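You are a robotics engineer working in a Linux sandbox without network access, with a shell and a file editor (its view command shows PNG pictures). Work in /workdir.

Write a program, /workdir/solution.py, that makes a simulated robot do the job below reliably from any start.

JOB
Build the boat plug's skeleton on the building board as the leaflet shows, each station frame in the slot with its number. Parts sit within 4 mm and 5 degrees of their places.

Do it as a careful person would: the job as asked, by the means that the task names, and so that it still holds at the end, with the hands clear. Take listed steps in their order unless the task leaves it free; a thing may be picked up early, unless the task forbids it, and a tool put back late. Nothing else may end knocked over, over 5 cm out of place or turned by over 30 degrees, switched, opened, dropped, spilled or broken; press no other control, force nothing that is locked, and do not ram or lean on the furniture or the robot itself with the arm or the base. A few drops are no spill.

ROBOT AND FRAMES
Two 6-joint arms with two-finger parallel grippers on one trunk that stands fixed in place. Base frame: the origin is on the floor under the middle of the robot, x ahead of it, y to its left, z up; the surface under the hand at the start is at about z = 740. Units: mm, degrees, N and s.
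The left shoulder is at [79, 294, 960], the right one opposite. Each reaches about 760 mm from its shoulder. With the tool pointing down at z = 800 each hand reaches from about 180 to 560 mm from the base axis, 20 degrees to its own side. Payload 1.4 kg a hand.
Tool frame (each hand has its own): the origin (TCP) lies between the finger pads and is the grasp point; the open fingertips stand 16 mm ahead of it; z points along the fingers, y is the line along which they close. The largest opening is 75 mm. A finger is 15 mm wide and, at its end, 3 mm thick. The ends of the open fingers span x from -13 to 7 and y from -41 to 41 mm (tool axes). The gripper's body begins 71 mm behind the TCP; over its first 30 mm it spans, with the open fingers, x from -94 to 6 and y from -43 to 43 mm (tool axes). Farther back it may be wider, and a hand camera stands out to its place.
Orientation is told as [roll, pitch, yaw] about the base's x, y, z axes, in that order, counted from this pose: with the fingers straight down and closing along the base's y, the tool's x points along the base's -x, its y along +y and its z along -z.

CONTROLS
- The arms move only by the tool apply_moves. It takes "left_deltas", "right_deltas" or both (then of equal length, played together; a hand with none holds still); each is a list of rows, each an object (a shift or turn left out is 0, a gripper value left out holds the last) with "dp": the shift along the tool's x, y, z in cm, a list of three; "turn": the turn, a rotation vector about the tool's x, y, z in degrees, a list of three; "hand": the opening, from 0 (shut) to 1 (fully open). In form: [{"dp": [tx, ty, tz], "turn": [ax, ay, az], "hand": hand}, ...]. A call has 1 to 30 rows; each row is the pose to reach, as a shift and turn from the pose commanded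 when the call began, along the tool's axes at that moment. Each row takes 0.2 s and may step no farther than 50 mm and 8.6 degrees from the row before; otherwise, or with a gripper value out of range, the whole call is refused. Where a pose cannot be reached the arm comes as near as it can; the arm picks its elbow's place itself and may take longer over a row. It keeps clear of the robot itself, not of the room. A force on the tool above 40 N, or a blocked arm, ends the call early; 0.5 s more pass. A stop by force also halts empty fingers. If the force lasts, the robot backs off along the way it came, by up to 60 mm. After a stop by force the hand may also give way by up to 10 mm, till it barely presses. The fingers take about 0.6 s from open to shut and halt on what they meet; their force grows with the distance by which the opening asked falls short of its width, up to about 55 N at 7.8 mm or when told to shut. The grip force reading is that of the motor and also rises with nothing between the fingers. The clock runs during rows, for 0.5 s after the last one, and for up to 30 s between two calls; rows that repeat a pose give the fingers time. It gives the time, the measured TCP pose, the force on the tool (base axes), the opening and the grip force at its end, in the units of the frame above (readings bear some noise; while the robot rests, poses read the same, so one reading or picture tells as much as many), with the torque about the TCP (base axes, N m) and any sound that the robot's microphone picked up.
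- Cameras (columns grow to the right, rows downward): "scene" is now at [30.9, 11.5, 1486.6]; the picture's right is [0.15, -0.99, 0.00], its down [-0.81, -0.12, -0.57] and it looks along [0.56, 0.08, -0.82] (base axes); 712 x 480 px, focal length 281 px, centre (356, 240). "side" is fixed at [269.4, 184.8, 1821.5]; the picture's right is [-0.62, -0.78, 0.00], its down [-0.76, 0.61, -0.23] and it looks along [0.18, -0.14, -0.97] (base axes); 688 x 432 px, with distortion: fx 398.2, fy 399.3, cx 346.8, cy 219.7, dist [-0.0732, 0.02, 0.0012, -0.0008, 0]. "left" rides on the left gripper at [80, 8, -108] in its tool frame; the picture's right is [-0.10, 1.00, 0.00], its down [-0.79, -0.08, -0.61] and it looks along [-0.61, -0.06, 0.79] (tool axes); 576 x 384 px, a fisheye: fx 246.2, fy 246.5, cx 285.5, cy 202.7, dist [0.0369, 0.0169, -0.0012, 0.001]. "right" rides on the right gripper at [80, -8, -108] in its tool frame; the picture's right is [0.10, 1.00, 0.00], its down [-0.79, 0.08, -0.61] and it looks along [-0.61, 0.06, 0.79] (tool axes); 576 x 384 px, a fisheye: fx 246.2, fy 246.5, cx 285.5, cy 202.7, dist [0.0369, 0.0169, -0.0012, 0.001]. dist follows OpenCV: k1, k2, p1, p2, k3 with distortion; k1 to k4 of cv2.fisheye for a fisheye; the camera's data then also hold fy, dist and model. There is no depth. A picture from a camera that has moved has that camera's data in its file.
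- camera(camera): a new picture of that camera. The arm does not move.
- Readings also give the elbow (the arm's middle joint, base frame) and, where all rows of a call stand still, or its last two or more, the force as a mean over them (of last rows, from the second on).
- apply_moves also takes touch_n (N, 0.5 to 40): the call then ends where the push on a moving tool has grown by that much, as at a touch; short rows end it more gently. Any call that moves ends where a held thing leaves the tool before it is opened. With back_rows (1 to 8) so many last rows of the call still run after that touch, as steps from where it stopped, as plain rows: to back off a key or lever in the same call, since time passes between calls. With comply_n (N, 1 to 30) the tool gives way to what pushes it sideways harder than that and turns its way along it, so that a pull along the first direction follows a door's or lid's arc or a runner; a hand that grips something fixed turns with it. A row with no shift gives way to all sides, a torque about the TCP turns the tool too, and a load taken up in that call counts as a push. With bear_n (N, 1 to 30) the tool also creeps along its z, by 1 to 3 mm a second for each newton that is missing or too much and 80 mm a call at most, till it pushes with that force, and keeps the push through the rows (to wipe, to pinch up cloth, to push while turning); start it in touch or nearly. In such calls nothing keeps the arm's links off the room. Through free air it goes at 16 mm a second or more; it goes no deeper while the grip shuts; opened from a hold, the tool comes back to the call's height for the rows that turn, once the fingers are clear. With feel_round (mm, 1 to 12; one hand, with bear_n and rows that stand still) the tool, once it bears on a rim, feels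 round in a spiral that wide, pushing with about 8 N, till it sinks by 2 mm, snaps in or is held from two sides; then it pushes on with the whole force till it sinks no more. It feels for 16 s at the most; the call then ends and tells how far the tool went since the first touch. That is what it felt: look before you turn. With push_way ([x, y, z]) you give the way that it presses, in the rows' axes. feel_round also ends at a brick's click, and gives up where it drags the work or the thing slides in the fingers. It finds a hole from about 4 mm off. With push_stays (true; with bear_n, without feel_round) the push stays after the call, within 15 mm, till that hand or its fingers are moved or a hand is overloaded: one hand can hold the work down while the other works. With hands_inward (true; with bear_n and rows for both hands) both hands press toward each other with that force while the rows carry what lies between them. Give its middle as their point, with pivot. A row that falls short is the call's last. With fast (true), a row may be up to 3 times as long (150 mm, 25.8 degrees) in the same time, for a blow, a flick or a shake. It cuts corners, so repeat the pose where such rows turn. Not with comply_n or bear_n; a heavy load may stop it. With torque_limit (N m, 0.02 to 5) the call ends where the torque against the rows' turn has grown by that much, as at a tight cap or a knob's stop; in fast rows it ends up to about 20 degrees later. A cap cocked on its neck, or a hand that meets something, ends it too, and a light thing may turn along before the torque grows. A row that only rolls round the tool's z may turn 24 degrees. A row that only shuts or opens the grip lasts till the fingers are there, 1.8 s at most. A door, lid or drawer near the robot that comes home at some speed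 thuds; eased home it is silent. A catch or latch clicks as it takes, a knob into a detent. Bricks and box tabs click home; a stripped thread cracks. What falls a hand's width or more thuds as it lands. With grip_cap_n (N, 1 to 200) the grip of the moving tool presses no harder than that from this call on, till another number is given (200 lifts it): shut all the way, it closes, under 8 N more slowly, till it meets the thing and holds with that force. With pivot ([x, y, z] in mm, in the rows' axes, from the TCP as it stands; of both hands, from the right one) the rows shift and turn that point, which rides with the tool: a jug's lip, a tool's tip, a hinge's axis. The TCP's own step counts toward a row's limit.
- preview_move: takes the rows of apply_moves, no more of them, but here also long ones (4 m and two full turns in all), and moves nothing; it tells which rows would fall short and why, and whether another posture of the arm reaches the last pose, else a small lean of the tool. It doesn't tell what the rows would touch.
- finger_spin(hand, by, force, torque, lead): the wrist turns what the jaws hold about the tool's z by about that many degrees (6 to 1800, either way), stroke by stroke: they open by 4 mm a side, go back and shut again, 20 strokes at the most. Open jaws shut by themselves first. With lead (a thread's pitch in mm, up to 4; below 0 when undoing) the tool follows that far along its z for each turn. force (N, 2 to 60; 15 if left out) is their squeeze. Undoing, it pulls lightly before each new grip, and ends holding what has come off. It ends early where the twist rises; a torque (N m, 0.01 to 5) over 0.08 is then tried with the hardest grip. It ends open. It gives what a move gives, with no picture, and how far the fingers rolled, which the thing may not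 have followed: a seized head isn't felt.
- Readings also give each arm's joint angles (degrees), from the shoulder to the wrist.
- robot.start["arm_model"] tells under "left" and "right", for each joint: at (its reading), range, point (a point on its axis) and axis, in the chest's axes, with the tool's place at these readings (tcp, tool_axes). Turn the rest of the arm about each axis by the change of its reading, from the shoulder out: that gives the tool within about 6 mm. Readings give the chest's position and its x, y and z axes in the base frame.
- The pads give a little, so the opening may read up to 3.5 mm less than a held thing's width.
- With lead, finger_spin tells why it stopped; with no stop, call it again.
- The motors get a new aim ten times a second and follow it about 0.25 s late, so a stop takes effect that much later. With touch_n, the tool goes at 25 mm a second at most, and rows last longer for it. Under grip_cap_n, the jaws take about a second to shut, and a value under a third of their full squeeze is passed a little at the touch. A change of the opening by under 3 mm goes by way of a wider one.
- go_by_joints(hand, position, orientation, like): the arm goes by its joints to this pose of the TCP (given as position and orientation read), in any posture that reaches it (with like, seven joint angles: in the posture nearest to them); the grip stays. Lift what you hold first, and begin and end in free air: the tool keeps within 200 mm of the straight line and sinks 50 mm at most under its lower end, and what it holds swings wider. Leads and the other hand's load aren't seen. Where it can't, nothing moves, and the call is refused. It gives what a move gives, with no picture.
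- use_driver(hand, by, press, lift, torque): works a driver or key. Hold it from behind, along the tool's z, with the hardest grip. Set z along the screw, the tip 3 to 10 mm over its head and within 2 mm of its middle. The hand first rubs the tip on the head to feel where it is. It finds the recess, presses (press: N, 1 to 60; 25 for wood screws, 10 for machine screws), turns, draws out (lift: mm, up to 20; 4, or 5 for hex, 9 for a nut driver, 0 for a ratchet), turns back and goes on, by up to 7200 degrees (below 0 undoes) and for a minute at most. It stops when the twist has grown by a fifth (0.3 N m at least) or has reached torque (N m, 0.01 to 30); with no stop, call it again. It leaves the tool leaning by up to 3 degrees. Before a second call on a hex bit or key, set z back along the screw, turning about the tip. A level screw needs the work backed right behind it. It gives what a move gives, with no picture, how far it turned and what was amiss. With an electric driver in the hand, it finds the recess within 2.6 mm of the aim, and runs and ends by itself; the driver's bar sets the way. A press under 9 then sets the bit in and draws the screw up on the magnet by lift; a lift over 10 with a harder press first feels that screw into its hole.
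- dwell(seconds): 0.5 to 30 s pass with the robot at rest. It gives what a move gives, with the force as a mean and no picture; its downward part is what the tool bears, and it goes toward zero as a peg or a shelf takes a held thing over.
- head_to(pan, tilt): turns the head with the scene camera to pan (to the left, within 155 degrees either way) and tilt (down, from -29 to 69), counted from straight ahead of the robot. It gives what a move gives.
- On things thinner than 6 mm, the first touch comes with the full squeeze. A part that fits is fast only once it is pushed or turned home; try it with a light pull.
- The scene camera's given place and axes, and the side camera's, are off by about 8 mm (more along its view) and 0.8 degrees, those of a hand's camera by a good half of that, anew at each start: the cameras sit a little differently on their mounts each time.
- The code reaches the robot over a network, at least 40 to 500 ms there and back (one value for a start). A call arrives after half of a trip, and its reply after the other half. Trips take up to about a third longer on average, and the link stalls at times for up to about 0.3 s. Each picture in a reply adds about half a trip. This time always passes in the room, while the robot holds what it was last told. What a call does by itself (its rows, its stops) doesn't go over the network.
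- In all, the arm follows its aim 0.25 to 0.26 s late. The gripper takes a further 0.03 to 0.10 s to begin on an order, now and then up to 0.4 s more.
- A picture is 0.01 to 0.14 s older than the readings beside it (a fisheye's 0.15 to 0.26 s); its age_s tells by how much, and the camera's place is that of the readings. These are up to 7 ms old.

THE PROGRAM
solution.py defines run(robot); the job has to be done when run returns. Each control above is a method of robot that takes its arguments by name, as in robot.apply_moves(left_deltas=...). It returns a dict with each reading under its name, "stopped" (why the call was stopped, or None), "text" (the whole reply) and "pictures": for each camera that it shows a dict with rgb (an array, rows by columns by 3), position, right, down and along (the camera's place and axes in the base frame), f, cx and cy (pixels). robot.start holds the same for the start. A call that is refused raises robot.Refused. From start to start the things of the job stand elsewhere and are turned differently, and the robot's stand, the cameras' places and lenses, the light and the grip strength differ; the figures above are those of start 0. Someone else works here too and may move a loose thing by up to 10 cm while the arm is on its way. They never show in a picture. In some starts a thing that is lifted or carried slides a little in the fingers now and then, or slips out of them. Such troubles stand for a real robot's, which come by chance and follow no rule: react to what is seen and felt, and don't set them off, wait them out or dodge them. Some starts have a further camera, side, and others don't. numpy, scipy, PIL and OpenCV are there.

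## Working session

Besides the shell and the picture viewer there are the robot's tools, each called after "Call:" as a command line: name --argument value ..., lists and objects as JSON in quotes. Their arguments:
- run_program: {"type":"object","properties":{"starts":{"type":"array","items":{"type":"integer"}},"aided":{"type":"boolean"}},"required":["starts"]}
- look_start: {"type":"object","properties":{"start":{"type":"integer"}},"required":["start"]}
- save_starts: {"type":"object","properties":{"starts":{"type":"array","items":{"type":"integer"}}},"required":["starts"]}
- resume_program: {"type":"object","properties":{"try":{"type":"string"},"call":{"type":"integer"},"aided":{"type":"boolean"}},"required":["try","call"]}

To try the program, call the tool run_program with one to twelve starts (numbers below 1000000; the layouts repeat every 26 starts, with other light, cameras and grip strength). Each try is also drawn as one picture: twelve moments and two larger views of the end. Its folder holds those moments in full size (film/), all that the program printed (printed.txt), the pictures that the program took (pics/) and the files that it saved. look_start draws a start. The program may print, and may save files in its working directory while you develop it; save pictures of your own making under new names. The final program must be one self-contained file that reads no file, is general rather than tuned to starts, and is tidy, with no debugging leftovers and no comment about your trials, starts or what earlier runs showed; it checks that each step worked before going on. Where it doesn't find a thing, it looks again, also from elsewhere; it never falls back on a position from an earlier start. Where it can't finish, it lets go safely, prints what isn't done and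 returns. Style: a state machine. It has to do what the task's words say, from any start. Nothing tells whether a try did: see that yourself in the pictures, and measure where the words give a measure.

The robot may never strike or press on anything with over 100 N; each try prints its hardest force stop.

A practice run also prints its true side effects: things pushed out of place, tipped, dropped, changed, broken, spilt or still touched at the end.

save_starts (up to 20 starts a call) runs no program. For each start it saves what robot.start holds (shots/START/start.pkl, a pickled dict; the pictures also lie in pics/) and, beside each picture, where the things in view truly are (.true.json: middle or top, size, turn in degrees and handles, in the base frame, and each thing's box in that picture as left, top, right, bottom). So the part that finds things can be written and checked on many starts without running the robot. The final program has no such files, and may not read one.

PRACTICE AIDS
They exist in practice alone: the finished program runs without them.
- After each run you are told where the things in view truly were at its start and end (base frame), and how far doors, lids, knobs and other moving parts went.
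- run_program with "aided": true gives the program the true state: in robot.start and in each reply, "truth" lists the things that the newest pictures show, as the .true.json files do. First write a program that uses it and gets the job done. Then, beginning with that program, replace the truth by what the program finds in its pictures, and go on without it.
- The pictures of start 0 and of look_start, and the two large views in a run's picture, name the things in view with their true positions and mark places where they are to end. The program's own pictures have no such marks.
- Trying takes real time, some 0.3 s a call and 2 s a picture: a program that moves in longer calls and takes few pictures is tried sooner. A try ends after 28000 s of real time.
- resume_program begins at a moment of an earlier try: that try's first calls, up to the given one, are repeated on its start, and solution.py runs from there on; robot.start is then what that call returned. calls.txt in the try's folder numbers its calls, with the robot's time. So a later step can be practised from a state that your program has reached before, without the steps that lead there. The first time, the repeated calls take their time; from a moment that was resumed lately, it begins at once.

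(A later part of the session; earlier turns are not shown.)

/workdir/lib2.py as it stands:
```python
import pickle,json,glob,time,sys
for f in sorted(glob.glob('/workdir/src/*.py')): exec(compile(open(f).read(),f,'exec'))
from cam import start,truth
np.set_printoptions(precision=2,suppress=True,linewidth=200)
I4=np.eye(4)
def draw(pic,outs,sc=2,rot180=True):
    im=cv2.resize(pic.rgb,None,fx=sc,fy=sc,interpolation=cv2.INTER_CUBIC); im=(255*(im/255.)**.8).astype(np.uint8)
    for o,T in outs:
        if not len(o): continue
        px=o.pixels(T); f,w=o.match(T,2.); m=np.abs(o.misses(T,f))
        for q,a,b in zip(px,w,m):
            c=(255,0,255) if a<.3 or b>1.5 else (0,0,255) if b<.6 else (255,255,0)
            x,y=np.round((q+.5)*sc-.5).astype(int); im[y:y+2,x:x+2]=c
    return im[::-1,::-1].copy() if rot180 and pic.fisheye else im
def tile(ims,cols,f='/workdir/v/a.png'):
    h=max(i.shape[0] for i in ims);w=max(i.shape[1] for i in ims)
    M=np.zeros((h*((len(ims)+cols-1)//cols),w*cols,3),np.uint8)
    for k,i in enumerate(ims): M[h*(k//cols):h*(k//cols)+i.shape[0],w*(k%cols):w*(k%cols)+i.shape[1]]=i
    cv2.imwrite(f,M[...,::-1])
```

```bash
cd /workdir && cat src/d_see.py src/e_arm.py
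```

```text
# ---------------------------------------------------------------------------
# Pictures, and the fitting of shapes to their edges
# ---------------------------------------------------------------------------

TONES = np.array([[1, 1, 1], [1.5, 0, -1.5], [-1, 2, -1]]).T / [3, 2, 2]


class Picture:
    """A picture with its lens; `tones` holds log brightness and two log colour ratios."""

    def __init__(self, data):
        self.rgb = np.asarray(data["rgb"])
        self.focal = np.array([data["f"], data.get("fy", data["f"])])
        self.centre = np.array([data["cx"], data["cy"]]) - 0.5
        self.fisheye = data.get("model") == "fisheye"
        self.dist = np.array(data.get("dist", np.zeros(5)), float)
        u, _, v = np.linalg.svd(np.array([data["right"], data["down"], data["along"]]).T)
        self.told = pose(data["position"], u @ v)
        self.tones = (np.log(self.rgb + 12.0) @ TONES).astype(np.float32)
        self.soft = cv2.GaussianBlur(self.rgb.astype(np.float32), (0, 0), 0.6)
        self.slopes = {}

    def project(self, points):
        x, y, z = np.moveaxis(points, -1, 0)
        k = self.dist
        if self.fisheye:
            r = np.hypot(x, y) + 1e-9
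            angle = np.arctan2(r, z)
            a = np.minimum(angle ** 2, 2.5)
            gain = angle * (1 + a * (k[0] + a * (k[1] + a * (k[2] + a * k[3])))) / r
            u, v = x * gain, y * gain
        else:
            u, v = x / np.maximum(z, 1e-3), y / np.maximum(z, 1e-3)
            a = np.minimum(u * u + v * v, 2.5)
            gain = 1 + a * (k[0] + a * (k[1] + a * k[4]))
            u, v = (u * gain + 2 * k[2] * u * v + k[3] * (a + 2 * u * u),
                    v * gain + k[2] * (a + 2 * v * v) + 2 * k[3] * u * v)
        return np.stack([u, v], -1) * self.focal + self.centre

    def rays(self, pixels):
        flat = (np.asarray(pixels, float) - self.centre) / self.focal
        aim = flat.copy()
        for _ in range(8):
            if self.fisheye:
                angle = np.linalg.norm(aim, axis=-1, keepdims=True) + 1e-9
                rays = np.concatenate([aim * np.sin(angle) / angle, np.cos(angle)], -1)
            else:
                rays = unit(np.concatenate([aim, np.ones_like(aim[..., :1])], -1))
            aim += flat - (self.project(rays) - self.centre) / self.focal
        return rays

    def shows(self, points, margin=6):
        pixels = self.project(points)
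        inside = ((pixels > margin) & (pixels < np.array(self.rgb.shape[1::-1]) - margin)).all(-1)
        return inside & (unit(points)[..., 2] > (0.46 if self.fisheye else 0.3))

    def slope(self, pixels, normals, blur):
        """The change of the tones along the normals, at pixels of shape (points, places, 2)."""
        if blur not in self.slopes:
            soft = cv2.GaussianBlur(self.tones, (0, 0), blur)
            gain = 2.5 * math.hypot(blur, 0.9) / 8
            self.slopes[blur] = [cv2.Sobel(soft, -1, i, 1 - i, scale=gain) for i in (1, 0)]
        grid = pixels.astype(np.float32)
        gx, gy = (cv2.remap(g, grid, None, cv2.INTER_LINEAR) for g in self.slopes[blur])
        return gx * normals[:, None, :1] + gy * normals[:, None, 1:]

    def edge_offset(self, pixels, normals):
        """How far along the normals the colour changes fastest, for edges within a pixel or so."""
        offsets = np.arange(-2.0, 2.1, 0.5)
        grid = (pixels[:, None] + offsets[:, None] * normals[:, None]).astype(np.float32)
        values = cv2.remap(self.soft, grid, None, cv2.INTER_CUBIC)
        change = values[:, 2:] - values[:, :-2]
        change = (change * change[:, 3:4]).sum(-1)
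        best = change[:, 1:-1].argmax(1) + 1
        before, here, after = (change[np.arange(len(best)), best + k] for k in (-1, 0, 1))
        fine = 0.25 * (after - before) / np.maximum(2 * here - before - after, 1e-6)
        return offsets[best + 1] + np.clip(fine, -0.25, 0.25)


def cast(rays, scene, up):
    """Depth and expected tones along rays; the scene lists (shape, pose in the camera)."""
    depth = np.full(len(rays), 1e6)
    tones = np.tile(np.log(COLOURS["table"]) @ TONES, (len(rays), 1))
    for shape, T in scene:
        V = carry(T, shape.vertices)
        centre = carry(T, shape.middle)
        radius, distance = np.linalg.norm(shape.high - shape.middle), np.linalg.norm(centre)
        spread = math.sqrt(1 - (radius / distance) ** 2) if distance > radius else -1
        near = np.flatnonzero(rays @ centre / distance >= spread)
        a, b, c = (V[shape.triangles[:, k]] for k in range(3))
        normal = np.cross(b - a, c - a)
        height = (normal * a).sum(1)
        front = np.flatnonzero(height < -1e-6)
        if not len(near) or not len(front):
            continue
        hit = np.ones((len(near), len(front)), bool)
        for u, v in ((a, b), (b, c), (c, a)):
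            hit &= rays[near].astype(np.float32) @ np.cross(u[front], v[front]).T.astype(np.float32) <= 0
        ray, triangle = np.nonzero(hit)
        ray, triangle = near[ray], front[triangle]
        far = height[triangle] / np.minimum((rays[ray] * normal[triangle]).sum(1), -1e-9)
        np.minimum.at(depth, ray, far)
        first = far <= depth[ray]
        face = shape.triangles[triangle[first], 3]
        light = 0.55 + 0.45 * np.clip(shape.normals[face] @ (up @ T[:3, :3]), -0.3, 1)
        tones[ray[first]] = (shape.colours[face] + np.log(light)[:, None]) @ TONES
    return depth, tones


class Outline:
    """Points on the edges of some bodies that a picture should show, with the step in tone there.

    `bodies` lists (shape, pose) in the frame whose pose in the camera is T; `others` lists
    (shape, pose in the camera) of what else may stand before or behind them.
    """

    def __init__(self, picture, bodies, T, others, up, spacing=3.0):
        points, tangents, self.source = [], [], []
        for n, (shape, B) in enumerate(bodies):
            M = T @ B
            facing = ((shape.anchors - inv(M)[:3, 3]) * shape.normals).sum(1) < 0
            one, two = facing[shape.edges[:, 2]], facing[shape.edges[:, 3]]
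            ends = shape.edges[(one != two) | (shape.sharp & one), :2]
            a, b = (carry(M, shape.vertices[ends[:, k]]) for k in (0, 1))
            length = np.linalg.norm(unit(a) - unit(b), axis=1) * picture.focal[0]
            count = np.diff(np.round(np.r_[0, np.cumsum(length / spacing)])).astype(int)
            edge = np.repeat(np.arange(len(ends)), count)
            share = (np.arange(len(edge)) - (np.cumsum(count) - count)[edge] + 0.5) / count[edge]
            points.append(a[edge] + (b - a)[edge] * share[:, None])
            tangents.append(unit(b - a)[edge])
            self.source.append(np.c_[np.full(len(edge), n), ends[edge], share])
        P, tangent, source = map(np.concatenate, (points, tangents, self.source))
        keep = picture.shows(P)
        P, tangent, source = P[keep], tangent[keep], source[keep]
        ray = unit(P)
        side = unit(np.cross(tangent, ray))
        offsets = np.array([-1.7, -0.08, 0.08, 1.7])[:, None, None] / picture.focal[0]
        scene = [(shape, T @ B) for shape, B in bodies] + list(others)
        depth, tones = cast(unit(ray + offsets * side).reshape(-1, 3), scene, up)
        depth, tones = depth.reshape(4, -1), tones.reshape(4, -1, 3)
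        step = tones[2] - tones[1]
        size = np.linalg.norm(step, axis=1)
        blend = np.maximum(np.linalg.norm(tones[0] - tones[1], axis=1),
                           np.linalg.norm(tones[3] - tones[2], axis=1))
        keep = (depth[1:3].min(0) > np.linalg.norm(P, axis=1) - 1.2) & (size > 0.16) & (blend < 0.4 * size)
        P, tangent, side = P[keep], tangent[keep], side[keep]
        pixels = picture.project(P)
        along = unit(picture.project(P + 0.1 * tangent) - pixels)
        across = picture.project(P + 0.1 * side) - pixels
        self.normals = unit(across - along * (across * along).sum(1, keepdims=True))
        self.points, self.step, self.source = carry(inv(T), P), step[keep], source[keep]
        self.picture = picture

    def __len__(self):
        return len(self.points)

    def thinned(self, count):
        few, stride = copy.copy(self), 1 + len(self) // count
        few.points, few.normals, few.step = self.points[::stride], self.normals[::stride], self.step[::stride]
        return few

    def pixels(self, T):
        return self.picture.project(carry(T, self.points))

    def response(self, pixels, blur):
        """How well the picture at these pixels looks like each point's edge, from 0 to 1."""
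        slope = self.picture.slope(pixels, self.normals, blur)
        tint = np.linalg.norm(self.step[:, 1:], axis=1)[:, None]
        colour = (slope[..., 1:] * unit(self.step[:, None, 1:])).sum(-1)
        bright = slope[..., 0] * np.sign(self.step[:, None, 0])
        tinted = np.maximum(colour, 0)
        tinted = tinted + np.minimum(np.abs(bright), 2 * tinted)
        strength = np.where(tint > 0.15, tinted / (0.2 + tint), np.maximum(bright, -0.5 * bright) / 0.3)
        return strength / (strength + 0.5)

    def match(self, T, reach):
        """For each point the best edge within reach: its place along the normal, and a weight."""
        pixels = self.pixels(T)
        offsets = np.arange(-reach - 1, reach + 1.01, 0.5)
        seen = self.response(pixels[:, None] + offsets[:, None] * self.normals[:, None], 0.6)
        before, here, after = seen[:, :-2], seen[:, 1:-1], seen[:, 2:]
        peaks = np.where((here >= before) & (here > after), here, 0)
        best = (peaks * np.exp(-0.5 * (offsets[1:-1] / reach) ** 2)).argmax(1)
        weight = np.clip((peaks[np.arange(len(best)), best] - 0.2) / 0.3, 0, 1)
        coarse = pixels + offsets[1:-1][best, None] * self.normals
        return (coarse * self.normals).sum(1) + self.picture.edge_offset(coarse, self.normals), weight

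    def misses(self, T, found):
        return (self.pixels(T) * self.normals).sum(1) - found


class Fit:
    """The pose in the camera that best lays some bodies' edges on a picture.

    The search starts from `guess`, whose uncertainty along its own axes is `spread` (6 x 6).
    It leaves `pose`, `step` (from the guess), `cov`, `count` (edge points in view) and `score`
    (the share of them that lie on a fitting edge).
    """

    def __init__(self, picture, bodies, guess, spread, others, up, spacing=3.0):
        self.guess, self.stiffness = guess, np.linalg.inv(spread)
        self.pose, self.step, self.cov, self.score = guess, np.zeros(6), spread, 0.0
        outline = Outline(picture, bodies, guess, others, up, spacing)
        self.outline, self.count = outline, len(outline)
        if self.count < 8:
            return
        motion = self.motion(outline, self.step)
        wander = math.sqrt(np.einsum("nai,ij,naj->", motion, spread, motion) / (2 * self.count))
        starts = [self.step] + (self.search(outline, motion, spread, wander) if wander > 1.2 else [])
        results = []
        for step in starts:
            for reach in (6, 4, 3) if wander > 3 else (3,):
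                step = self.improve(outline, step, reach)[0]
            if any(np.abs(motion @ (step - r[1])).mean() < 0.4 for r in results):
                continue
            fresh = Outline(picture, bodies, nudged(guess, step), others, up, spacing)
            if len(fresh) < 8:
                continue
            for reach in (2.5, 2, 1.5):
                step, cov, score = self.improve(fresh, step, reach)
            results.append((score - 0.004 * step @ self.stiffness @ step, step, cov, score, fresh))
        if results:
            _, self.step, self.cov, self.score, self.outline = max(results, key=lambda r: r[0])
            self.pose, self.count = nudged(guess, self.step), len(self.outline)

    def motion(self, outline, step):
        """How each point's pixel moves with each of the step's six parts."""
        here = outline.pixels(nudged(self.guess, step))
        return np.stack([outline.pixels(nudged(self.guess, step + 0.01 * e)) - here
                         for e in np.eye(6)], -1) / 0.01

    def search(self, outline, motion, spread, wander):
        """Steps to start from: the best shifts across the picture of some likely poses."""
        mean = motion.mean(0)
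        gain = spread @ mean.T @ np.linalg.inv(mean @ spread @ mean.T + 0.01 * np.eye(2))
        rest = spread - gain @ mean @ spread
        values, vectors = np.linalg.eigh(rest)
        root = vectors * np.sqrt(np.maximum(values, 0))
        _, sizes, ways = np.linalg.svd((motion @ root).reshape(-1, 6), full_matrices=False)
        sizes /= math.sqrt(len(motion))
        levels = [np.linspace(-2, 2, 2 * min(int(s / 1.2), n) + 1) * (s >= 1.2)
                  for s, n in zip(sizes, (3, 2, 1))]
        radius = min(3 * wander, 60)
        line = np.linspace(-radius, radius, 2 * int(radius / (3.0 if wander > 5 else 1.5)) + 1)
        shifts = np.stack(np.meshgrid(line, line), -1).reshape(-1, 2)
        few = outline.thinned(150)
        tried = []
        for level in itertools.product(*levels):
            step = root @ ways[:3].T @ level
            pixels = few.pixels(nudged(self.guess, step))
            seen = few.response(pixels[:, None] + shifts, 1.8 if wander > 5 else 1.0).mean(0)
            seen -= 0.004 * ((shifts ** 2).sum(1) / wander ** 2 + np.dot(level, level))
            tried.append((seen.max(), step, pixels + shifts[seen.argmax()]))
        starts = []
        for _, step, target in sorted(tried, key=lambda t: -t[0])[:3]:
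            for _ in range(2):
                J = self.motion(few, step).reshape(-1, 6)
                miss = (few.pixels(nudged(self.guess, step)) - target).ravel()
                step = step - np.linalg.solve(J.T @ J / 25 + self.stiffness,
                                              J.T @ miss / 25 + self.stiffness @ step)
            starts.append(step)
        return starts

    def improve(self, outline, step, reach):
        found, weight = outline.match(nudged(self.guess, step), reach)
        J = (self.motion(outline, step) * outline.normals[..., None]).sum(1)
        noise = 0.25 * max(1.0, len(outline) / 70)
        for _ in range(3):
            miss = outline.misses(nudged(self.guess, step), found)
            trust = weight / (1 + (miss / (0.45 * reach)) ** 2) ** 2 / noise
            H = J.T @ (J * trust[:, None]) + self.stiffness
            step = step - np.linalg.solve(H, J.T @ (trust * miss) + self.stiffness @ step)
        return step, np.linalg.inv(H), float(np.mean(weight * np.exp(-0.5 * (miss / 0.8) ** 2)))

    def backing(self, way):
        """The share found of the edges that would tell of a step this way; 1 if there are none."""
        here = self.outline.pixels(self.pose)
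        found, weight = self.outline.match(self.pose, 1.5)
        agreed = weight * np.exp(-0.5 * self.outline.misses(self.pose, found) ** 2)
        telling = ((self.outline.pixels(nudged(self.pose, way)) - here) * self.outline.normals).sum(1) ** 2
        return (telling @ agreed + 0.03) / (telling.sum() + 0.03)


def spread_of(*deviations):
    return np.diag(np.square(deviations, dtype=float))


# ---------------------------------------------------------------------------
# The arms: kinematics, and what lies between their readings and the truth
# ---------------------------------------------------------------------------

SIDES = {"left": 1, "right": -1}
UPPER_ARM, FOREARM, WRIST_LINK = 264.0, math.hypot(245, 60), 74.0
FOREARM_BEND = math.atan2(60, 245)
WRIST_TO_TCP = np.array([44.0, 0.0, 166.3])
JOINT_LOW = np.array([-148, -88, 22, -88, 2, -118.0])
JOINT_HIGH = np.array([173, 118, 165, 88, 178, 118.0])
HAND_BALLS = np.array([(-44, 0, -85, 80), (-44, 0, -160, 55), (72, 0, -112, 40), (-10, 0, -20, 50.0)])


def about(axis, degrees):
    """Rotation matrices about one of the three axes, for any array of angles."""
    angle = np.radians(degrees)
    i, j = (axis + 1) % 3, (axis + 2) % 3
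    R = np.zeros(np.shape(angle) + (3, 3))
    R[..., axis, axis] = 1
    R[..., i, i] = R[..., j, j] = np.cos(angle)
    R[..., j, i] = np.sin(angle)
    R[..., i, j] = -R[..., j, i]
    return R


def arm_links(side, q):
    """The shoulder, elbow, wrist and hand points, and the tool's pose, at joint angles q (..., 6)."""
    A = about(2, -side * q[..., 0])
    points = [A @ (20, 0, 0) + (60, 300 * side, 960)]
    for k, zero, link in ((1, 0, (0, 0, UPPER_ARM)), (2, 90, (245, 0, 60)), (3, 90, (0, 0, -WRIST_LINK))):
        A = A @ about(1, q[..., k] - zero)
        points.append(points[-1] + A @ link)
    A = A @ about(0, side * (q[..., 4] - 90)) @ about(2, side * q[..., 5]) @ DOWN
    return np.stack(points, -2), pose(points[-1] + A @ WRIST_TO_TCP, A)


def forward(side, q):
    return arm_links(side, q)[1]


def arms_gap(side, q, other):
    """The least distance between one arm at postures q and the other arm, both taken as balls."""
    centres = []
    for s, posture in ((side, q), (-side, other)):
        points, tool = arm_links(s, posture)
        links = [points[..., :3, :] * share + points[..., 1:, :] * (1 - share) for share in (0, 0.33, 0.67)]
        centres.append(np.concatenate(links + [carry(tool, HAND_BALLS[:, :3])], -2))
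    radii = np.r_[np.full(9, 50), HAND_BALLS[:, 3]]
    apart = np.linalg.norm(centres[0][..., None, :] - centres[1][..., None, :, :], axis=-1)
    return (apart - radii - radii[:, None]).min((-2, -1))


def joint_margin(q):
    return np.minimum(q - JOINT_LOW, JOINT_HIGH - q).min(-1)


def joints_for(side, T):
    """Joint angles for tool poses; the elbow comes out overstretched where one is too far."""
    x, y, z = np.moveaxis(T[..., :3, 3] - T[..., :3, :3] @ WRIST_TO_TCP - (60, 300 * side, 960), -1, 0)
    swing = np.arctan2(y, x)
    M = about(2, -np.degrees(swing)) @ T[..., :3, :3] @ DOWN
    pitch = np.arctan2(M[..., 0, 2], M[..., 2, 2])
    out, z = np.hypot(x, y) + WRIST_LINK * np.sin(pitch) - 20, z + WRIST_LINK * np.cos(pitch)
    fold = (out ** 2 + z ** 2 - UPPER_ARM ** 2 - FOREARM ** 2) / (2 * UPPER_ARM * FOREARM)
    elbow = np.arccos(np.clip(fold, -1, 1))
    lean = np.arctan2(out, z) - np.arctan2(FOREARM * np.sin(elbow), UPPER_ARM + FOREARM * np.cos(elbow))
    elbow = elbow + FOREARM_BEND
    return np.degrees(np.stack([-side * swing, lean, elbow, pitch - lean - elbow + math.pi,
                                math.pi / 2 - side * np.arcsin(np.clip(M[..., 1, 2], -1, 1)),
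                                side * np.arctan2(M[..., 1, 0], M[..., 1, 1])], -1))


def tool_pose(position, angles):
    return pose(position, Rotation.from_euler("xyz", angles, degrees=True).as_matrix() @ DOWN)


def read_pose(reply, hand):
    return tool_pose(reply[hand + "_position"], reply[hand + "_orientation"])


class Calibration:
    """A Kalman filter for one arm's errors, in the frame that the board sets.

    Its state: joint offsets (6), offsets that belong to the present posture (6), sag under the
    arm's weight (4), the shift of the arm's foot (3) and of the camera on its mount (6).
    """

    LOCAL = np.array([0.08, 0.1, 0.15, 0.2, 0.2, 0.2])
    BORNE = np.array([[1.5, 1, 1], [0, 1, 1], [0, 0, 1], [0, 0, 1]])

    def __init__(self, side, mount):
        self.side, self.nominal = side, mount
        self.state = np.zeros(25)
        self.state[12:16] = -0.04, -0.35, -0.15, -0.8
        self.cov = spread_of(1.3, 1.2, 1.5, 2, 2, 3, *self.LOCAL, 0.1, 0.2, 0.3, 0.4,
                             12, 12, 4, 4.5, 3.5, 5, 0.4, 0.4, 0.4)
        self.posture = None

    def errors(self, q, state):
        """How far the true joint angles lie from the read ones."""
        points, tool = arm_links(self.side, q)
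        masses = np.stack([points[..., 1, :], points[..., 2, :], tool[..., :3, :] @ (-44, 0, -120, 1)], -2)
        levers = self.BORNE @ masses - self.BORNE.sum(1)[:, None] * points
        across = about(2, -self.side * q[..., 0])[..., 1]
        axes = np.stack([across] * 3 + [self.side * unit(np.cross(tool[..., :3, 2], across))], -2)
        torques = (levers[..., 1] * axes[..., 0] - levers[..., 0] * axes[..., 1]) / 100
        return state[:6] + state[6:12] + (state[12:16] * torques) @ np.eye(4, 6, 1)

    def tool(self, q, state=None):
        """The tool's true pose at the read joint angles q."""
        x = self.state if state is None else state
        return shifted(forward(self.side, q + self.errors(q, x)), x[16:19])

    def joints(self, T):
        """The joint readings at which the tool truly has pose T, and how far they are from their limits."""
        true = joints_for(self.side, shifted(T, -self.state[16:19]))
        q = true - self.errors(true - self.state[:6], self.state)
        return q, np.minimum(joint_margin(q), true[..., 2] - JOINT_LOW[2])

    def mount(self, state=None):
        x = self.state if state is None else state
        return pose(x[19:22], x[22:25]) @ self.nominal

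    def camera(self, q, state=None):
        return self.tool(q, state) @ self.mount(state)

    def arrive(self, q):
        """Forgets what belonged to the last posture, as far as the arm has left it."""
        if self.posture is not None:
            keep = np.ones(25)
            keep[6:12] = math.exp(-0.1 - np.linalg.norm(q - self.posture) / 40)
            self.state *= keep
            self.cov *= np.outer(keep, keep)
            self.cov[6:12, 6:12] += np.diag(self.LOCAL ** 2 * (1 - keep[6:12] ** 2))
        self.posture = q

    def expect(self, sight):
        """Where `sight(state)` should lie in the camera, how that hangs on the state, and its spread."""
        guess = sight(self.state)
        J = np.array([between(guess, sight(self.state + 0.01 * e)) for e in np.eye(25)]).T / 0.01
        return guess, J, J @ self.cov @ J.T + 1e-4 * np.eye(6)

    def learn(self, sight, fit):
        """Takes in a fit, whose starting spread also held that of the seen thing's own pose."""
        J, spread = self.expect(sight)[1], np.linalg.inv(fit.stiffness)
        gain = self.cov @ J.T @ fit.stiffness
        own = J @ gain @ fit.step
        self.state += gain @ fit.step
        for _ in range(2):
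            self.state += gain @ (own - between(fit.guess, sight(self.state)))
        self.cov -= gain @ (spread - fit.cov) @ gain.T


@functools.lru_cache(64)
def gripper_shapes(width):
    """The fingers, and the body above them, at an opening in mm."""
    sections = ((16, -6, 0, 2.9), (-10, -28, 0.6, 7.5), (-18.8, -36.6, 1.5, 11), (-49.3, -63, 2.9, 23.7))
    fingers = [([[(6, s * (width / 2 + inner), z), (6, s * (width / 2 + outer), z),
                  (back, s * (width / 2 + 0.4 * inner + 0.6 * outer), z), (back, s * (width / 2 + inner), z)]
                 for z, back, inner, outer in sections], "black") for s in (1, -1)]
    roots = [([[(8, s * (width / 2 + 1), z), (8, s * (width / 2 + 29), z),
                (back, s * (width / 2 + 29), z), (back, s * (width / 2 + 1), z)]
               for z, back in ((-48, -64), (-62, -96), (-72, -96))], "black") for s in (1, -1)]
    span = max(48, width / 2 + 29)
    body = [box((-96, 9), (-span, span), (-100, -58), "black"), box((-80, -8), (-36, 36), (-200, -100), "black")]
    return Shape(fingers), Shape(roots + body)


@functools.lru_cache(64)
def gripper_cloud(width):
    """Points on the gripper and its camera, for clearance checks."""
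    fingers, body = gripper_shapes(width)
    camera = Shape([box((64, 98), (-24, 24), (-126, -92), "black"), box((0, 70), (-14, 14), (-135, -115), "black")])
    return np.concatenate([fingers.cloud(5), body.cloud(16), camera.cloud(10)])
```

```bash
cd /workdir && cat dev.py build.py pv.py rp.py | head -250
```

```text
# ============================ DEV ONLY ============================
import pickle, io, base64, time, zlib
np.set_printoptions(precision=2, suppress=True, linewidth=220)
_D = dict(calls=0, pics=0, t0=time.time(), log=[], builder=None, stop=None, fits=[])
def _globals(b):
    g = {k: v for k, v in globals().items() if isinstance(v, Shape) or (isinstance(v, type) and v.__module__ == Builder.__module__)}
    g.update({f'F{k}': f for k, f in enumerate(FRAMES)})
    return g
def snapshot(b):
    names = {id(v): k for k, v in _globals(b).items()}
    names[id(b.link)] = 'link'
    names.update({id(p.grips): f'grips{k}' for k, p in enumerate(b.bench.parts)})
    class P(pickle.Pickler):
        def persistent_id(s, o): return names.get(id(o))
    f = io.BytesIO(); P(f).dump(b); return f.getvalue()
def restore(blob, link):
    g = _globals(None); g['link'] = link
    g.update({f'grips{k}': p.grips for k, p in enumerate(make_parts())})
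    class U(pickle.Unpickler):
        def persistent_load(s, k): return g[k]
    return U(io.BytesIO(blob)).load()
_out = io.StringIO()
def say(*a): print("   ", *a, file=_out)
_print = print
def print(*a, **k):
    if 'file' not in k: _print(*a, file=_out); _print(f"[{_D['calls']}]", *a)
    else: _print(*a, **k)
_call = Link.call
def call(self, control, **k):
    r = _call(self, control, **k); _D['calls'] += 1
    if control == 'camera':
        _D['pics'] += 1
        d = r['pictures'][k['camera']]
        _D['log'].append(dict(call=_D['calls'], cam=k['camera'], pic={a: b for a, b in d.items() if a != 'rgb'}, read={a: b for a, b in self.readings.items() if a not in ('pictures', 'text', 'arm_model')}, truth=r.get('truth'), snap=snapshot(_D['builder']) if _D['builder'] else None))
        cv2.imwrite(f"p{_D['calls']:04d}.png", np.asarray(d['rgb'])[..., ::-1])
    elif r.get('stopped'): say('STOPPED', r['stopped'])
    return r
Link.call = call
_settle = Arm.settle
def settle(self, postures, *a, **k):
    _settle(self, postures, *a, **k)
    say('settle', self.hand, 'dq', self.posture - postures[-1], 'd', self.tool[:3, 3] - self.calibration.tool(postures[-1])[:3, 3], 'F', self.link.readings[self.hand + '_ft_force'])
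Arm.settle = settle
def _wrap(cls, name, after):
    f = getattr(cls, name)
    def w(self, *a, **k):
        n = len(_D['fits']); r = f(self, *a, **k); after(self, a, r, _D['fits'][n:]); return r
    w.__name__ = name
    setattr(cls, name, w)
_fit = Fit.__init__
def fit_init(self, *a, **k):
    _fit(self, *a, **k); _D['fits'].append((self.score, self.count, self.step, np.sqrt(np.diag(self.cov))))
Fit.__init__ = fit_init
def _fs(F, n=2): return ' | '.join(f'{s:.2f}/{c} {st} sd{sd}' for s, c, st, sd in F[:n])
_wrap(HandView, 'sight_board', lambda s, a, r, F: say(f"p{_D['calls']} board", _fs(F)))
_wrap(HandView, 'sight_fingers', lambda s, a, r, F: say(f"p{_D['calls']} fingers", _fs(F)))
_wrap(HandView, 'sight_load', lambda s, a, r, F: say(f"p{_D['calls']} load", _fs(F)))
_wrap(HandView, 'confirm', lambda s, a, r, F: say(f"p{_D['calls']} confirm", a[0].name, _fs(F)))
_wrap(HandView, 'read_rack', lambda s, a, r, F: say(f"p{_D['calls']} rack", r, np.array([f[0] for f in F[1 + len(F) // 2:]]).reshape(3, -1).tolist().__repr__()[:0], np.array([f[0] for f in F[1 + len(F) // 2:]]).reshape(3, -1).round(2).tolist()))
_wrap(View, 'find', lambda s, a, r, F: say(f"p{_D['calls']} find missing", [p.name for p in r], [round(f[0], 2) for f in F][:30]))
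_wrap(HandView, 'sight_seated', lambda s, a, r, F: say(f"p{_D['calls']} seated", a[0].name, _fs(F)))
_wrap(Builder, 'look_at_seat', lambda s, a, r, F: say('>>>> at', between(r[1], r[0]), 'F', s.link.readings[s.arm.hand + '_ft_force']))
def _true_board(bench):
    x, y = bench.board[:2, 3]
    return np.array([440 + 50 * round((x - 440) / 50), 50 * round(y / 50), 740.])
def _true_of(bench, link, part, T, tr):
    W = bench.board; c = carry(inv(W) @ T, part.shape.middle)
    f5 = _D.setdefault('W', _true_board(bench))
    t = min(tr, key=lambda t: np.linalg.norm(t['centre'] - f5 - c))
    return f"TRUTH {t['name'][:8]} est-true {(c - (t['centre'] - f5)).round(1)} tilt {t['tilt']} {tilt_of(T):.1f} yaw {(yaw_of(inv(W) @ T) - t['yaw'] - 90 + 90) % 180 - 90:.1f}"
def _truth(s, a, r, F):
    tr = _D['log'][-1]['truth']
    if tr and s.arm.load: say(_true_of(s.bench, s.arm.link, s.arm.load, s.camera @ s.arm.held, tr), 'w', s.arm.width)
_wrap(HandView, 'sight_load', _truth)
def _truth2(s, a, r, F):
    tr = _D['log'][-1]['truth']
    say(f"p{_D['calls']} side", _fs(F), _true_of(s.bench, s.arm.link, s.neighbour.load, r, tr) if tr and r is not None else '')
_wrap(HandView, 'sight_neighbours_load', _truth2)
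_wrap(Arm, 'outlook', lambda s, a, r, F: say('outlook', _desc(s.calibration.tool(r)) if r is not None else None))
_wrap(Builder, 'inspect', lambda s, a, r, F: say('>>>> FINAL', s.plan.part.name, between(s.bench.board @ s.bench.place([t for t in s.bench.steps if t.filled is s.plan.part][0]), s.plan.part.pose)))
def _desc(T):
    e = Rotation.from_matrix(T[:3, :3] @ DOWN).as_euler('xyz', degrees=True); return f'{T[:3, 3].round().astype(int)}{e.round().astype(int)}'
def _plan(s, a, r, F):
    p = s.plan
    if r is not None and p is not None and p.part.pose is not None: say('plan', p.part.name, p.hand, round(p.cost, 1), 'final' if p.final else 'RELAY', _desc(p.part.pose @ p.grip.entry), _desc(p.target @ p.grip.hold))
_wrap(Builder, 'choose', _plan)
class Halt(BaseException): pass
def _state(name):
    f = getattr(Builder, name)
    def w(self):
        print(f"[{_D['calls']}] t={self.link.readings['t']:.0f} {name} {self.plan.part.name if self.plan else ''} cpu={time.process_time() - _D['cpu']:.0f} real={time.time() - _D['t0']:.0f}", file=_out)
        _D['snaps'][_D['calls'], name] = snapshot(self); _D['fits'].clear()
        if _D['stop'] and _D['stop'](self, name): raise Halt
        return f(self)
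    w.__name__ = name
    setattr(Builder, name, w)
def run(robot):
    _D.update(calls=0, pics=0, t0=time.time(), cpu=time.process_time(), log=[], snaps={})
    try:
        if RESUME:
            _D['calls'] = RESUME[0]
            b = restore(zlib.decompress(base64.b64decode(RESUME[2])), Link(robot))
            if not hasattr(b, 'watcher'): b.watcher = [a for a in b.arms.values() if a is not b.arm][0]
        else: b = Builder(robot)
        _D['builder'] = b
        b.run(getattr(b, RESUME[1]) if RESUME else b.begin)
    except Halt: pass
    finally:
        pickle.dump((_D['log'], _D['snaps']), open('log.pkl', 'wb'))
        open('dev.txt', 'w').write(_out.getvalue())
        print('calls', _D['calls'], 'pics', _D['pics'], 'real', round(time.time() - _D['t0']))
"""build.py final | dev [extra.py] [--resume RUN CALL STATE[:AS]]"""
import sys,glob,pickle,base64,zlib,re
a=sys.argv[1:]
s=''.join(open(f).read() for f in sorted(glob.glob('/workdir/src/*.py')))
if a[0]=='dev':
    res=None
    if '--resume' in a:
        i=a.index('--resume'); run,call,state=a[i+1:i+4]; a=a[:i]
        snaps=pickle.load(open(glob.glob(f'/workdir/runs/{run}*/log.pkl')[0],'rb'))[1]
        blob=[v for k,v in snaps.items() if k==(int(call),state.split(':')[0])][0]
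        res=(int(call),state.split(':')[-1],base64.b64encode(zlib.compress(blob)).decode())
    s+=open('/workdir/dev.py').read()+f'\nRESUME={res!r}\n'
    for f in a[1:]: s+=open(f).read()
    s+='''
for _n in [n for n in "begin survey calibrate read_racks choose approach grasp carry watch align insert release set_down recover search inspect finish give_up put_back experiment".split() if hasattr(Builder,n)]: _state(_n)
'''
open('/workdir/solution.py','w').write(s)
compile(s,'solution.py','exec'); print(len(s.splitlines()),'lines')
# pv.py RUN cols scale call call ...  -> v/a.png
import sys,glob,cv2,numpy as np
d=sorted(glob.glob(f'runs/{sys.argv[1]}*'))[-1]; cols=int(sys.argv[2]); sc=float(sys.argv[3]); ims=[]
for c in sys.argv[4:]:
    im=cv2.imread(f'{d}/p{int(c):04d}.png')
    if im.shape[1]==576: im=im[::-1,::-1]
    im=cv2.resize((255*(im/255.)**.8).astype(np.uint8),None,fx=sc,fy=sc,interpolation=cv2.INTER_CUBIC); cv2.putText(im,c,(5,20),0,.6,(0,255,255),2); ims.append(im)
h=max(i.shape[0] for i in ims);w=max(i.shape[1] for i in ims)
M=np.zeros((h*((len(ims)+cols-1)//cols),w*cols,3),np.uint8)
for k,i in enumerate(ims): M[h*(k//cols):h*(k//cols)+i.shape[0],w*(k%cols):w*(k%cols)+i.shape[1]]=i
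cv2.imwrite('v/a.png',M)
from lib2 import *
import io
_src=open('/workdir/dev.py').read()
exec(_src[_src.index('def _globals'):_src.index('_out = io')])
_logs={}
def logof(run):
    d=sorted(glob.glob(f'/workdir/runs/{run}*'))[-1]
    if d not in _logs: _logs[d]=pickle.load(open(d+'/log.pkl','rb'))
    return d,_logs[d]
class Fake:
    def __init__(s,e,d): s.readings=e['read']; s.e,s.d=e,d
    def picture(s,cam): return Picture(dict(s.e['pic'],rgb=cv2.imread(f"{s.d}/p{s.e['call']:04d}.png")[...,::-1].copy()))
_mp=make_parts; make_parts=functools.lru_cache(None)(_mp)
def load(run,call):
    d,(log,_)=logof(run); e=[e for e in log if e['call']==call][0]
    b=restore(e['snap'],Fake(e,d))
    if not hasattr(b,'watcher'): b.watcher=[a for a in b.arms.values() if a is not b.arm][0]
    return b
def view(run,call):
    b=load(run,call); cam=b.link.e['cam']
    return b,(HeadView(b.bench,b.link) if cam=='scene' else b.view() if cam==b.arm.hand else HandView(b.bench,b.watcher,b.arm))
def calls(run): return [(e['call'],e['cam']) for e in logof(run)[1][0]]
FITS=[]
_fi=Fit.__init__
def _f(self,*a,**k): _fi(self,*a,**k); FITS.append(self)
Fit.__init__=_f
def crop(pic,fit,sc=3,pad=25,outs=None):
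    px=fit.outline.pixels(fit.pose); im=draw(pic,outs or [(fit.outline,fit.pose)],sc,False)
    lo=np.maximum(px.min(0)-pad,0)*sc; hi=(px.max(0)+pad)*sc
    im=im[int(lo[1]):int(hi[1]),int(lo[0]):int(hi[0])]
    return im[::-1,::-1] if pic.fisheye else im
def sd(f): return np.sqrt(np.diag(f.cov))
```

```bash
cd /workdir && ls runs/019_start0 | grep -v '^p0\|^s0' | head -20; ls runs/019_start0/p01[6-9]*.png; grep -n "" runs/019_start0/dev.txt | sed -n '150,215p' | cut -c1-220
```

```text
calls.txt
dev.txt
film
film.png
log.pkl
pics
printed.txt
solution.py
runs/019_start0/p0164.png
runs/019_start0/p0172.png
runs/019_start0/p0174.png
runs/019_start0/p0176.png
runs/019_start0/p0178.png
runs/019_start0/p0181.png
runs/019_start0/p0183.png
runs/019_start0/p0185.png
runs/019_start0/p0187.png
runs/019_start0/p0194.png
runs/019_start0/p0196.png
runs/019_start0/p0198.png
150:    p139 load 0.61/203 [0.19 0.05 0.26 0.08 0.05 0.  ] sd[0.15 0.29 0.12 0.2  0.09 0.14]
151:    TRUTH second s est-true [-0.5  0.2 -1.1] tilt 1 1.1 yaw 0.2 w 11.5
152:    p140 board 0.89/572 [-1.29  1.26 -0.71  0.02  0.13  0.1 ] sd[0.15 0.12 0.2  0.07 0.07 0.07]
153:    p140 side 0.78/121 [ 0.83 -0.03  0.41  0.01 -0.09 -0.01] sd[0.21 0.5  0.21 0.42 0.21 0.36] TRUTH second s est-true [ 0.3  0.2 -0.7] tilt 1 1.0 yaw 0.2
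154:    >>>> at [-3.39 -0.73 27.01  0.12  1.01 -0.83] F [0.0, -0.2, -1.6]
155:    settle left dq [-0.06  0.34 -0.99  0.65  0.01 -0.02] d [ 1.43 -0.08  1.52] F [-2.7, 1.6, -0.8]
156:[141] t=292 insert frame 2 cpu=16 real=332
157:    p143 board 0.87/1350 [-0.54 -0.07 -0.97  0.1   0.12 -0.  ] sd[0.14 0.1  0.13 0.07 0.15 0.05]
158:    p143 load 0.64/194 [-0.2   0.   -0.18 -0.05 -0.04  0.07] sd[0.12 0.29 0.11 0.21 0.09 0.14]
159:    TRUTH second s est-true [-0.4  0.3 -0.1] tilt 0 0.1 yaw 0.2 w 11.5
160:    p144 board 0.90/572 [ 0.05  0.18  0.11  0.01 -0.01 -0.01] sd[0.14 0.11 0.17 0.05 0.06 0.06]
161:    p144 side 0.84/108 [-0.    0.03  0.21  0.16 -0.03 -0.11] sd[0.22 0.48 0.22 0.42 0.22 0.36] TRUTH second s est-true [-0.4  0.3  0.1] tilt 0 0.1 yaw 0.1
162:    >>>> at [-0.43  0.29 11.83  0.05  0.02  0.05] F [0.0, 0.1, -0.5]
163:    p146 board 0.86/1363 [-0.6  -0.03 -1.4   0.14  0.13 -0.04] sd[0.14 0.1  0.12 0.07 0.15 0.05]
164:    p146 load 0.61/190 [-0.06  0.17 -0.1  -0.01 -0.01  0.19] sd[0.12 0.31 0.11 0.22 0.09 0.16]
165:    TRUTH second s est-true [ 0.1  0.2 -0.6] tilt 0 0.2 yaw 0.2 w 11.5
166:    p147 board 0.90/577 [ 0.08 -0.03 -0.04 -0.01 -0.01 -0.  ] sd[0.14 0.11 0.16 0.05 0.06 0.06]
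167:    p147 side 0.82/106 [ 0.09 -0.19  0.25 -0.02  0.09 -0.03] sd[0.23 0.48 0.23 0.42 0.23 0.36] TRUTH second s est-true [ 0.3  0.  -0.3] tilt 0 0.2 yaw 0.2
168:    >>>> at [ 0.32 -0.09  0.42 -0.19 -0.03  0.21] F [-4.4, 1.3, 4.0]
169:[147] t=302 release frame 2 cpu=17 real=355
170:[149] t=307 inspect frame 2 cpu=17 real=359
171:    p150 board 0.90/604 [ 0.27  0.17  0.11  0.01 -0.03 -0.01] sd[0.14 0.11 0.16 0.05 0.06 0.06]
172:    p150 seated frame 2 0.77/139 [ 0.12 -0.76  0.54 -0.26  0.34  0.43] sd[0.37 0.73 0.38 0.64 0.32 0.54]
173:    >>>> FINAL frame 2 [ 0.12 -0.76  0.54 -0.26  0.34  0.43]
174:[150] t=307 survey frame 2 cpu=17 real=360
175:    p157 find missing [] [0.98, 0.23, 0.98, 0.24, 0.98, 0.92, 0.95, 0.69, 0.97, 0.65]
176:[157] t=321 calibrate frame 2 cpu=17 real=373
177:[157] t=321 read_racks frame 2 cpu=17 real=373
178:[157] t=321 choose frame 2 cpu=17 real=373
179:    plan frame 3 right 9.3 final [ 525 -404  800][  0 -30  -1] [530  18 808][  0 -30  -1]
180:[157] t=321 approach frame 3 cpu=17 real=373
181:    p159 board 0.89/312 [-1.51 -1.05 -3.   -0.31  0.15  0.12] sd[0.35 0.42 0.3  0.09 0.1  0.09]
182:    p159 confirm frame 3 0.83/118 [ 0.45 -0.3   0.32 -0.12 -0.4   0.15] sd[0.34 0.29 0.24 0.19 0.16 0.13]
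183:[159] t=326 grasp frame 3 cpu=17 real=378
184:    settle right dq [ 0.05  0.07  0.1   0.05  0.03 -0.01] d [-0.95  0.53 -1.18] F [-1.9, 0.3, -0.6]
185:    p164 load 0.61/233 [ 0.05 -0.1   0.1  -0.53  0.01 -0.07] sd[0.16 0.29 0.12 0.15 0.1  0.18]
186:    TRUTH third st est-true [-1.5 -1.5 -1.2] tilt 1 0.7 yaw -0.2 w 11.5
187:[164] t=336 carry frame 3 cpu=17 real=389
188:    STOPPED stopped in row 1 (right hand): the held thing left the tool; the commanded pose is now the measured one
189:Setback: the right arm stopped short (stopped in row 1 (right hand): the held thing left the tool; the commanded pose is now the measured one).
190:[166] t=340 recover frame 3 cpu=18 real=393
191:[168] t=343 survey frame 3 cpu=18 real=395
192:    p172 find missing ['frame 3'] [0.98, 0.24, 0.98, 0.24, 0.98, 0.93, 0.95, 0.7, 0.97, 0.66, 0.46, 0.32, 0.22, 0.38]
193:    p174 find missing ['frame 3'] [0.33, 0.34, 0.3, 0.27]
194:    p176 find missing ['frame 3'] [0.46, 0.44, 0.47, 0.45]
195:    p178 find missing ['frame 3'] [0.21, 0.12, 0.24, 0.11]
196:[178] t=356 calibrate frame 3 cpu=19 real=408
197:[178] t=356 read_racks frame 3 cpu=19 real=408
198:[178] t=356 search frame 3 cpu=19 real=408
199:    p181 board 0.90/941 [-0.49  0.06 -0.4   0.04  0.11 -0.07] sd[0.16 0.21 0.27 0.07 0.07 0.06]
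200:    p181 find missing ['frame 3'] [0.29, 0.2, 0.25, 0.25]
201:    p183 board 0.80/259 [-1.08 -2.21 -2.52 -0.31  0.11  0.05] sd[0.43 0.33 0.43 0.09 0.1  0.12]
202:    p183 find missing ['frame 3'] [0.19, 0.19, 0.2, 0.22]
203:    p185 board 0.90/472 [-2.66 -0.96 -2.99 -0.12  0.44 -0.06] sd[0.33 0.43 0.38 0.08 0.1  0.08]
204:    p185 find missing [] [0.56, 0.52, 0.35, 0.42]
205:[185] t=371 choose frame 3 cpu=20 real=422
206:    plan frame 3 right 25.4 RELAY [ 616 -224  791][  0 -30  -1] [328 176 791][  0 -30 104]
207:[185] t=371 approach frame 3 cpu=21 real=423
208:    p187 board 0.80/334 [ 1.48 -1.91 -0.39 -0.22  0.03 -0.43] sd[0.21 0.2  0.21 0.06 0.07 0.07]
209:    p187 confirm frame 3 0.18/152 [-0.02  0.32 -0.01 -0.03 -0.   -6.23] sd[0.66 0.42 0.39 0.28 0.29 0.29]
210:Setback: the frame 3 is not where it was.
211:[187] t=376 recover frame 3 cpu=21 real=427
212:[189] t=379 survey frame 3 cpu=21 real=429
213:    p194 find missing ['frame 3'] [0.98, 0.23, 0.97, 0.27, 0.98, 0.93, 0.94, 0.66, 0.93, 0.64, 0.37, 0.25, 0.32, 0.27]
214:    p196 find missing ['frame 3'] [0.36, 0.37, 0.4, 0.42]
215:    p198 find missing ['frame 3'] [0.43, 0.47, 0.43, 0.46]
```

```bash
cd /workdir && python3 pv.py 019_start0 2 1.2 164 172 185 187; cat runs/019_start0/printed.txt | tail -30 | cut -c1-400; python3 moves.py 019_start0 | tail
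```

```text
[166] Setback: the right arm stopped short (stopped in row 1 (right hand): the held thing left the tool; the commanded pose is now the measured one).
[187] Setback: the frame 3 is not where it was.
[220] Setback: the frame 3 is not to be seen.
[252] Setback: the frame 3 is not to be seen.
[273] Setback: the frame 3 is not where it was.
[278] Not in place: frame 3, frame 4, frame 5, frame 6, stringer, stringer, keel batten, rudder, fin.
[278] calls 278 pics 86 real 587
runs/019_start0
```

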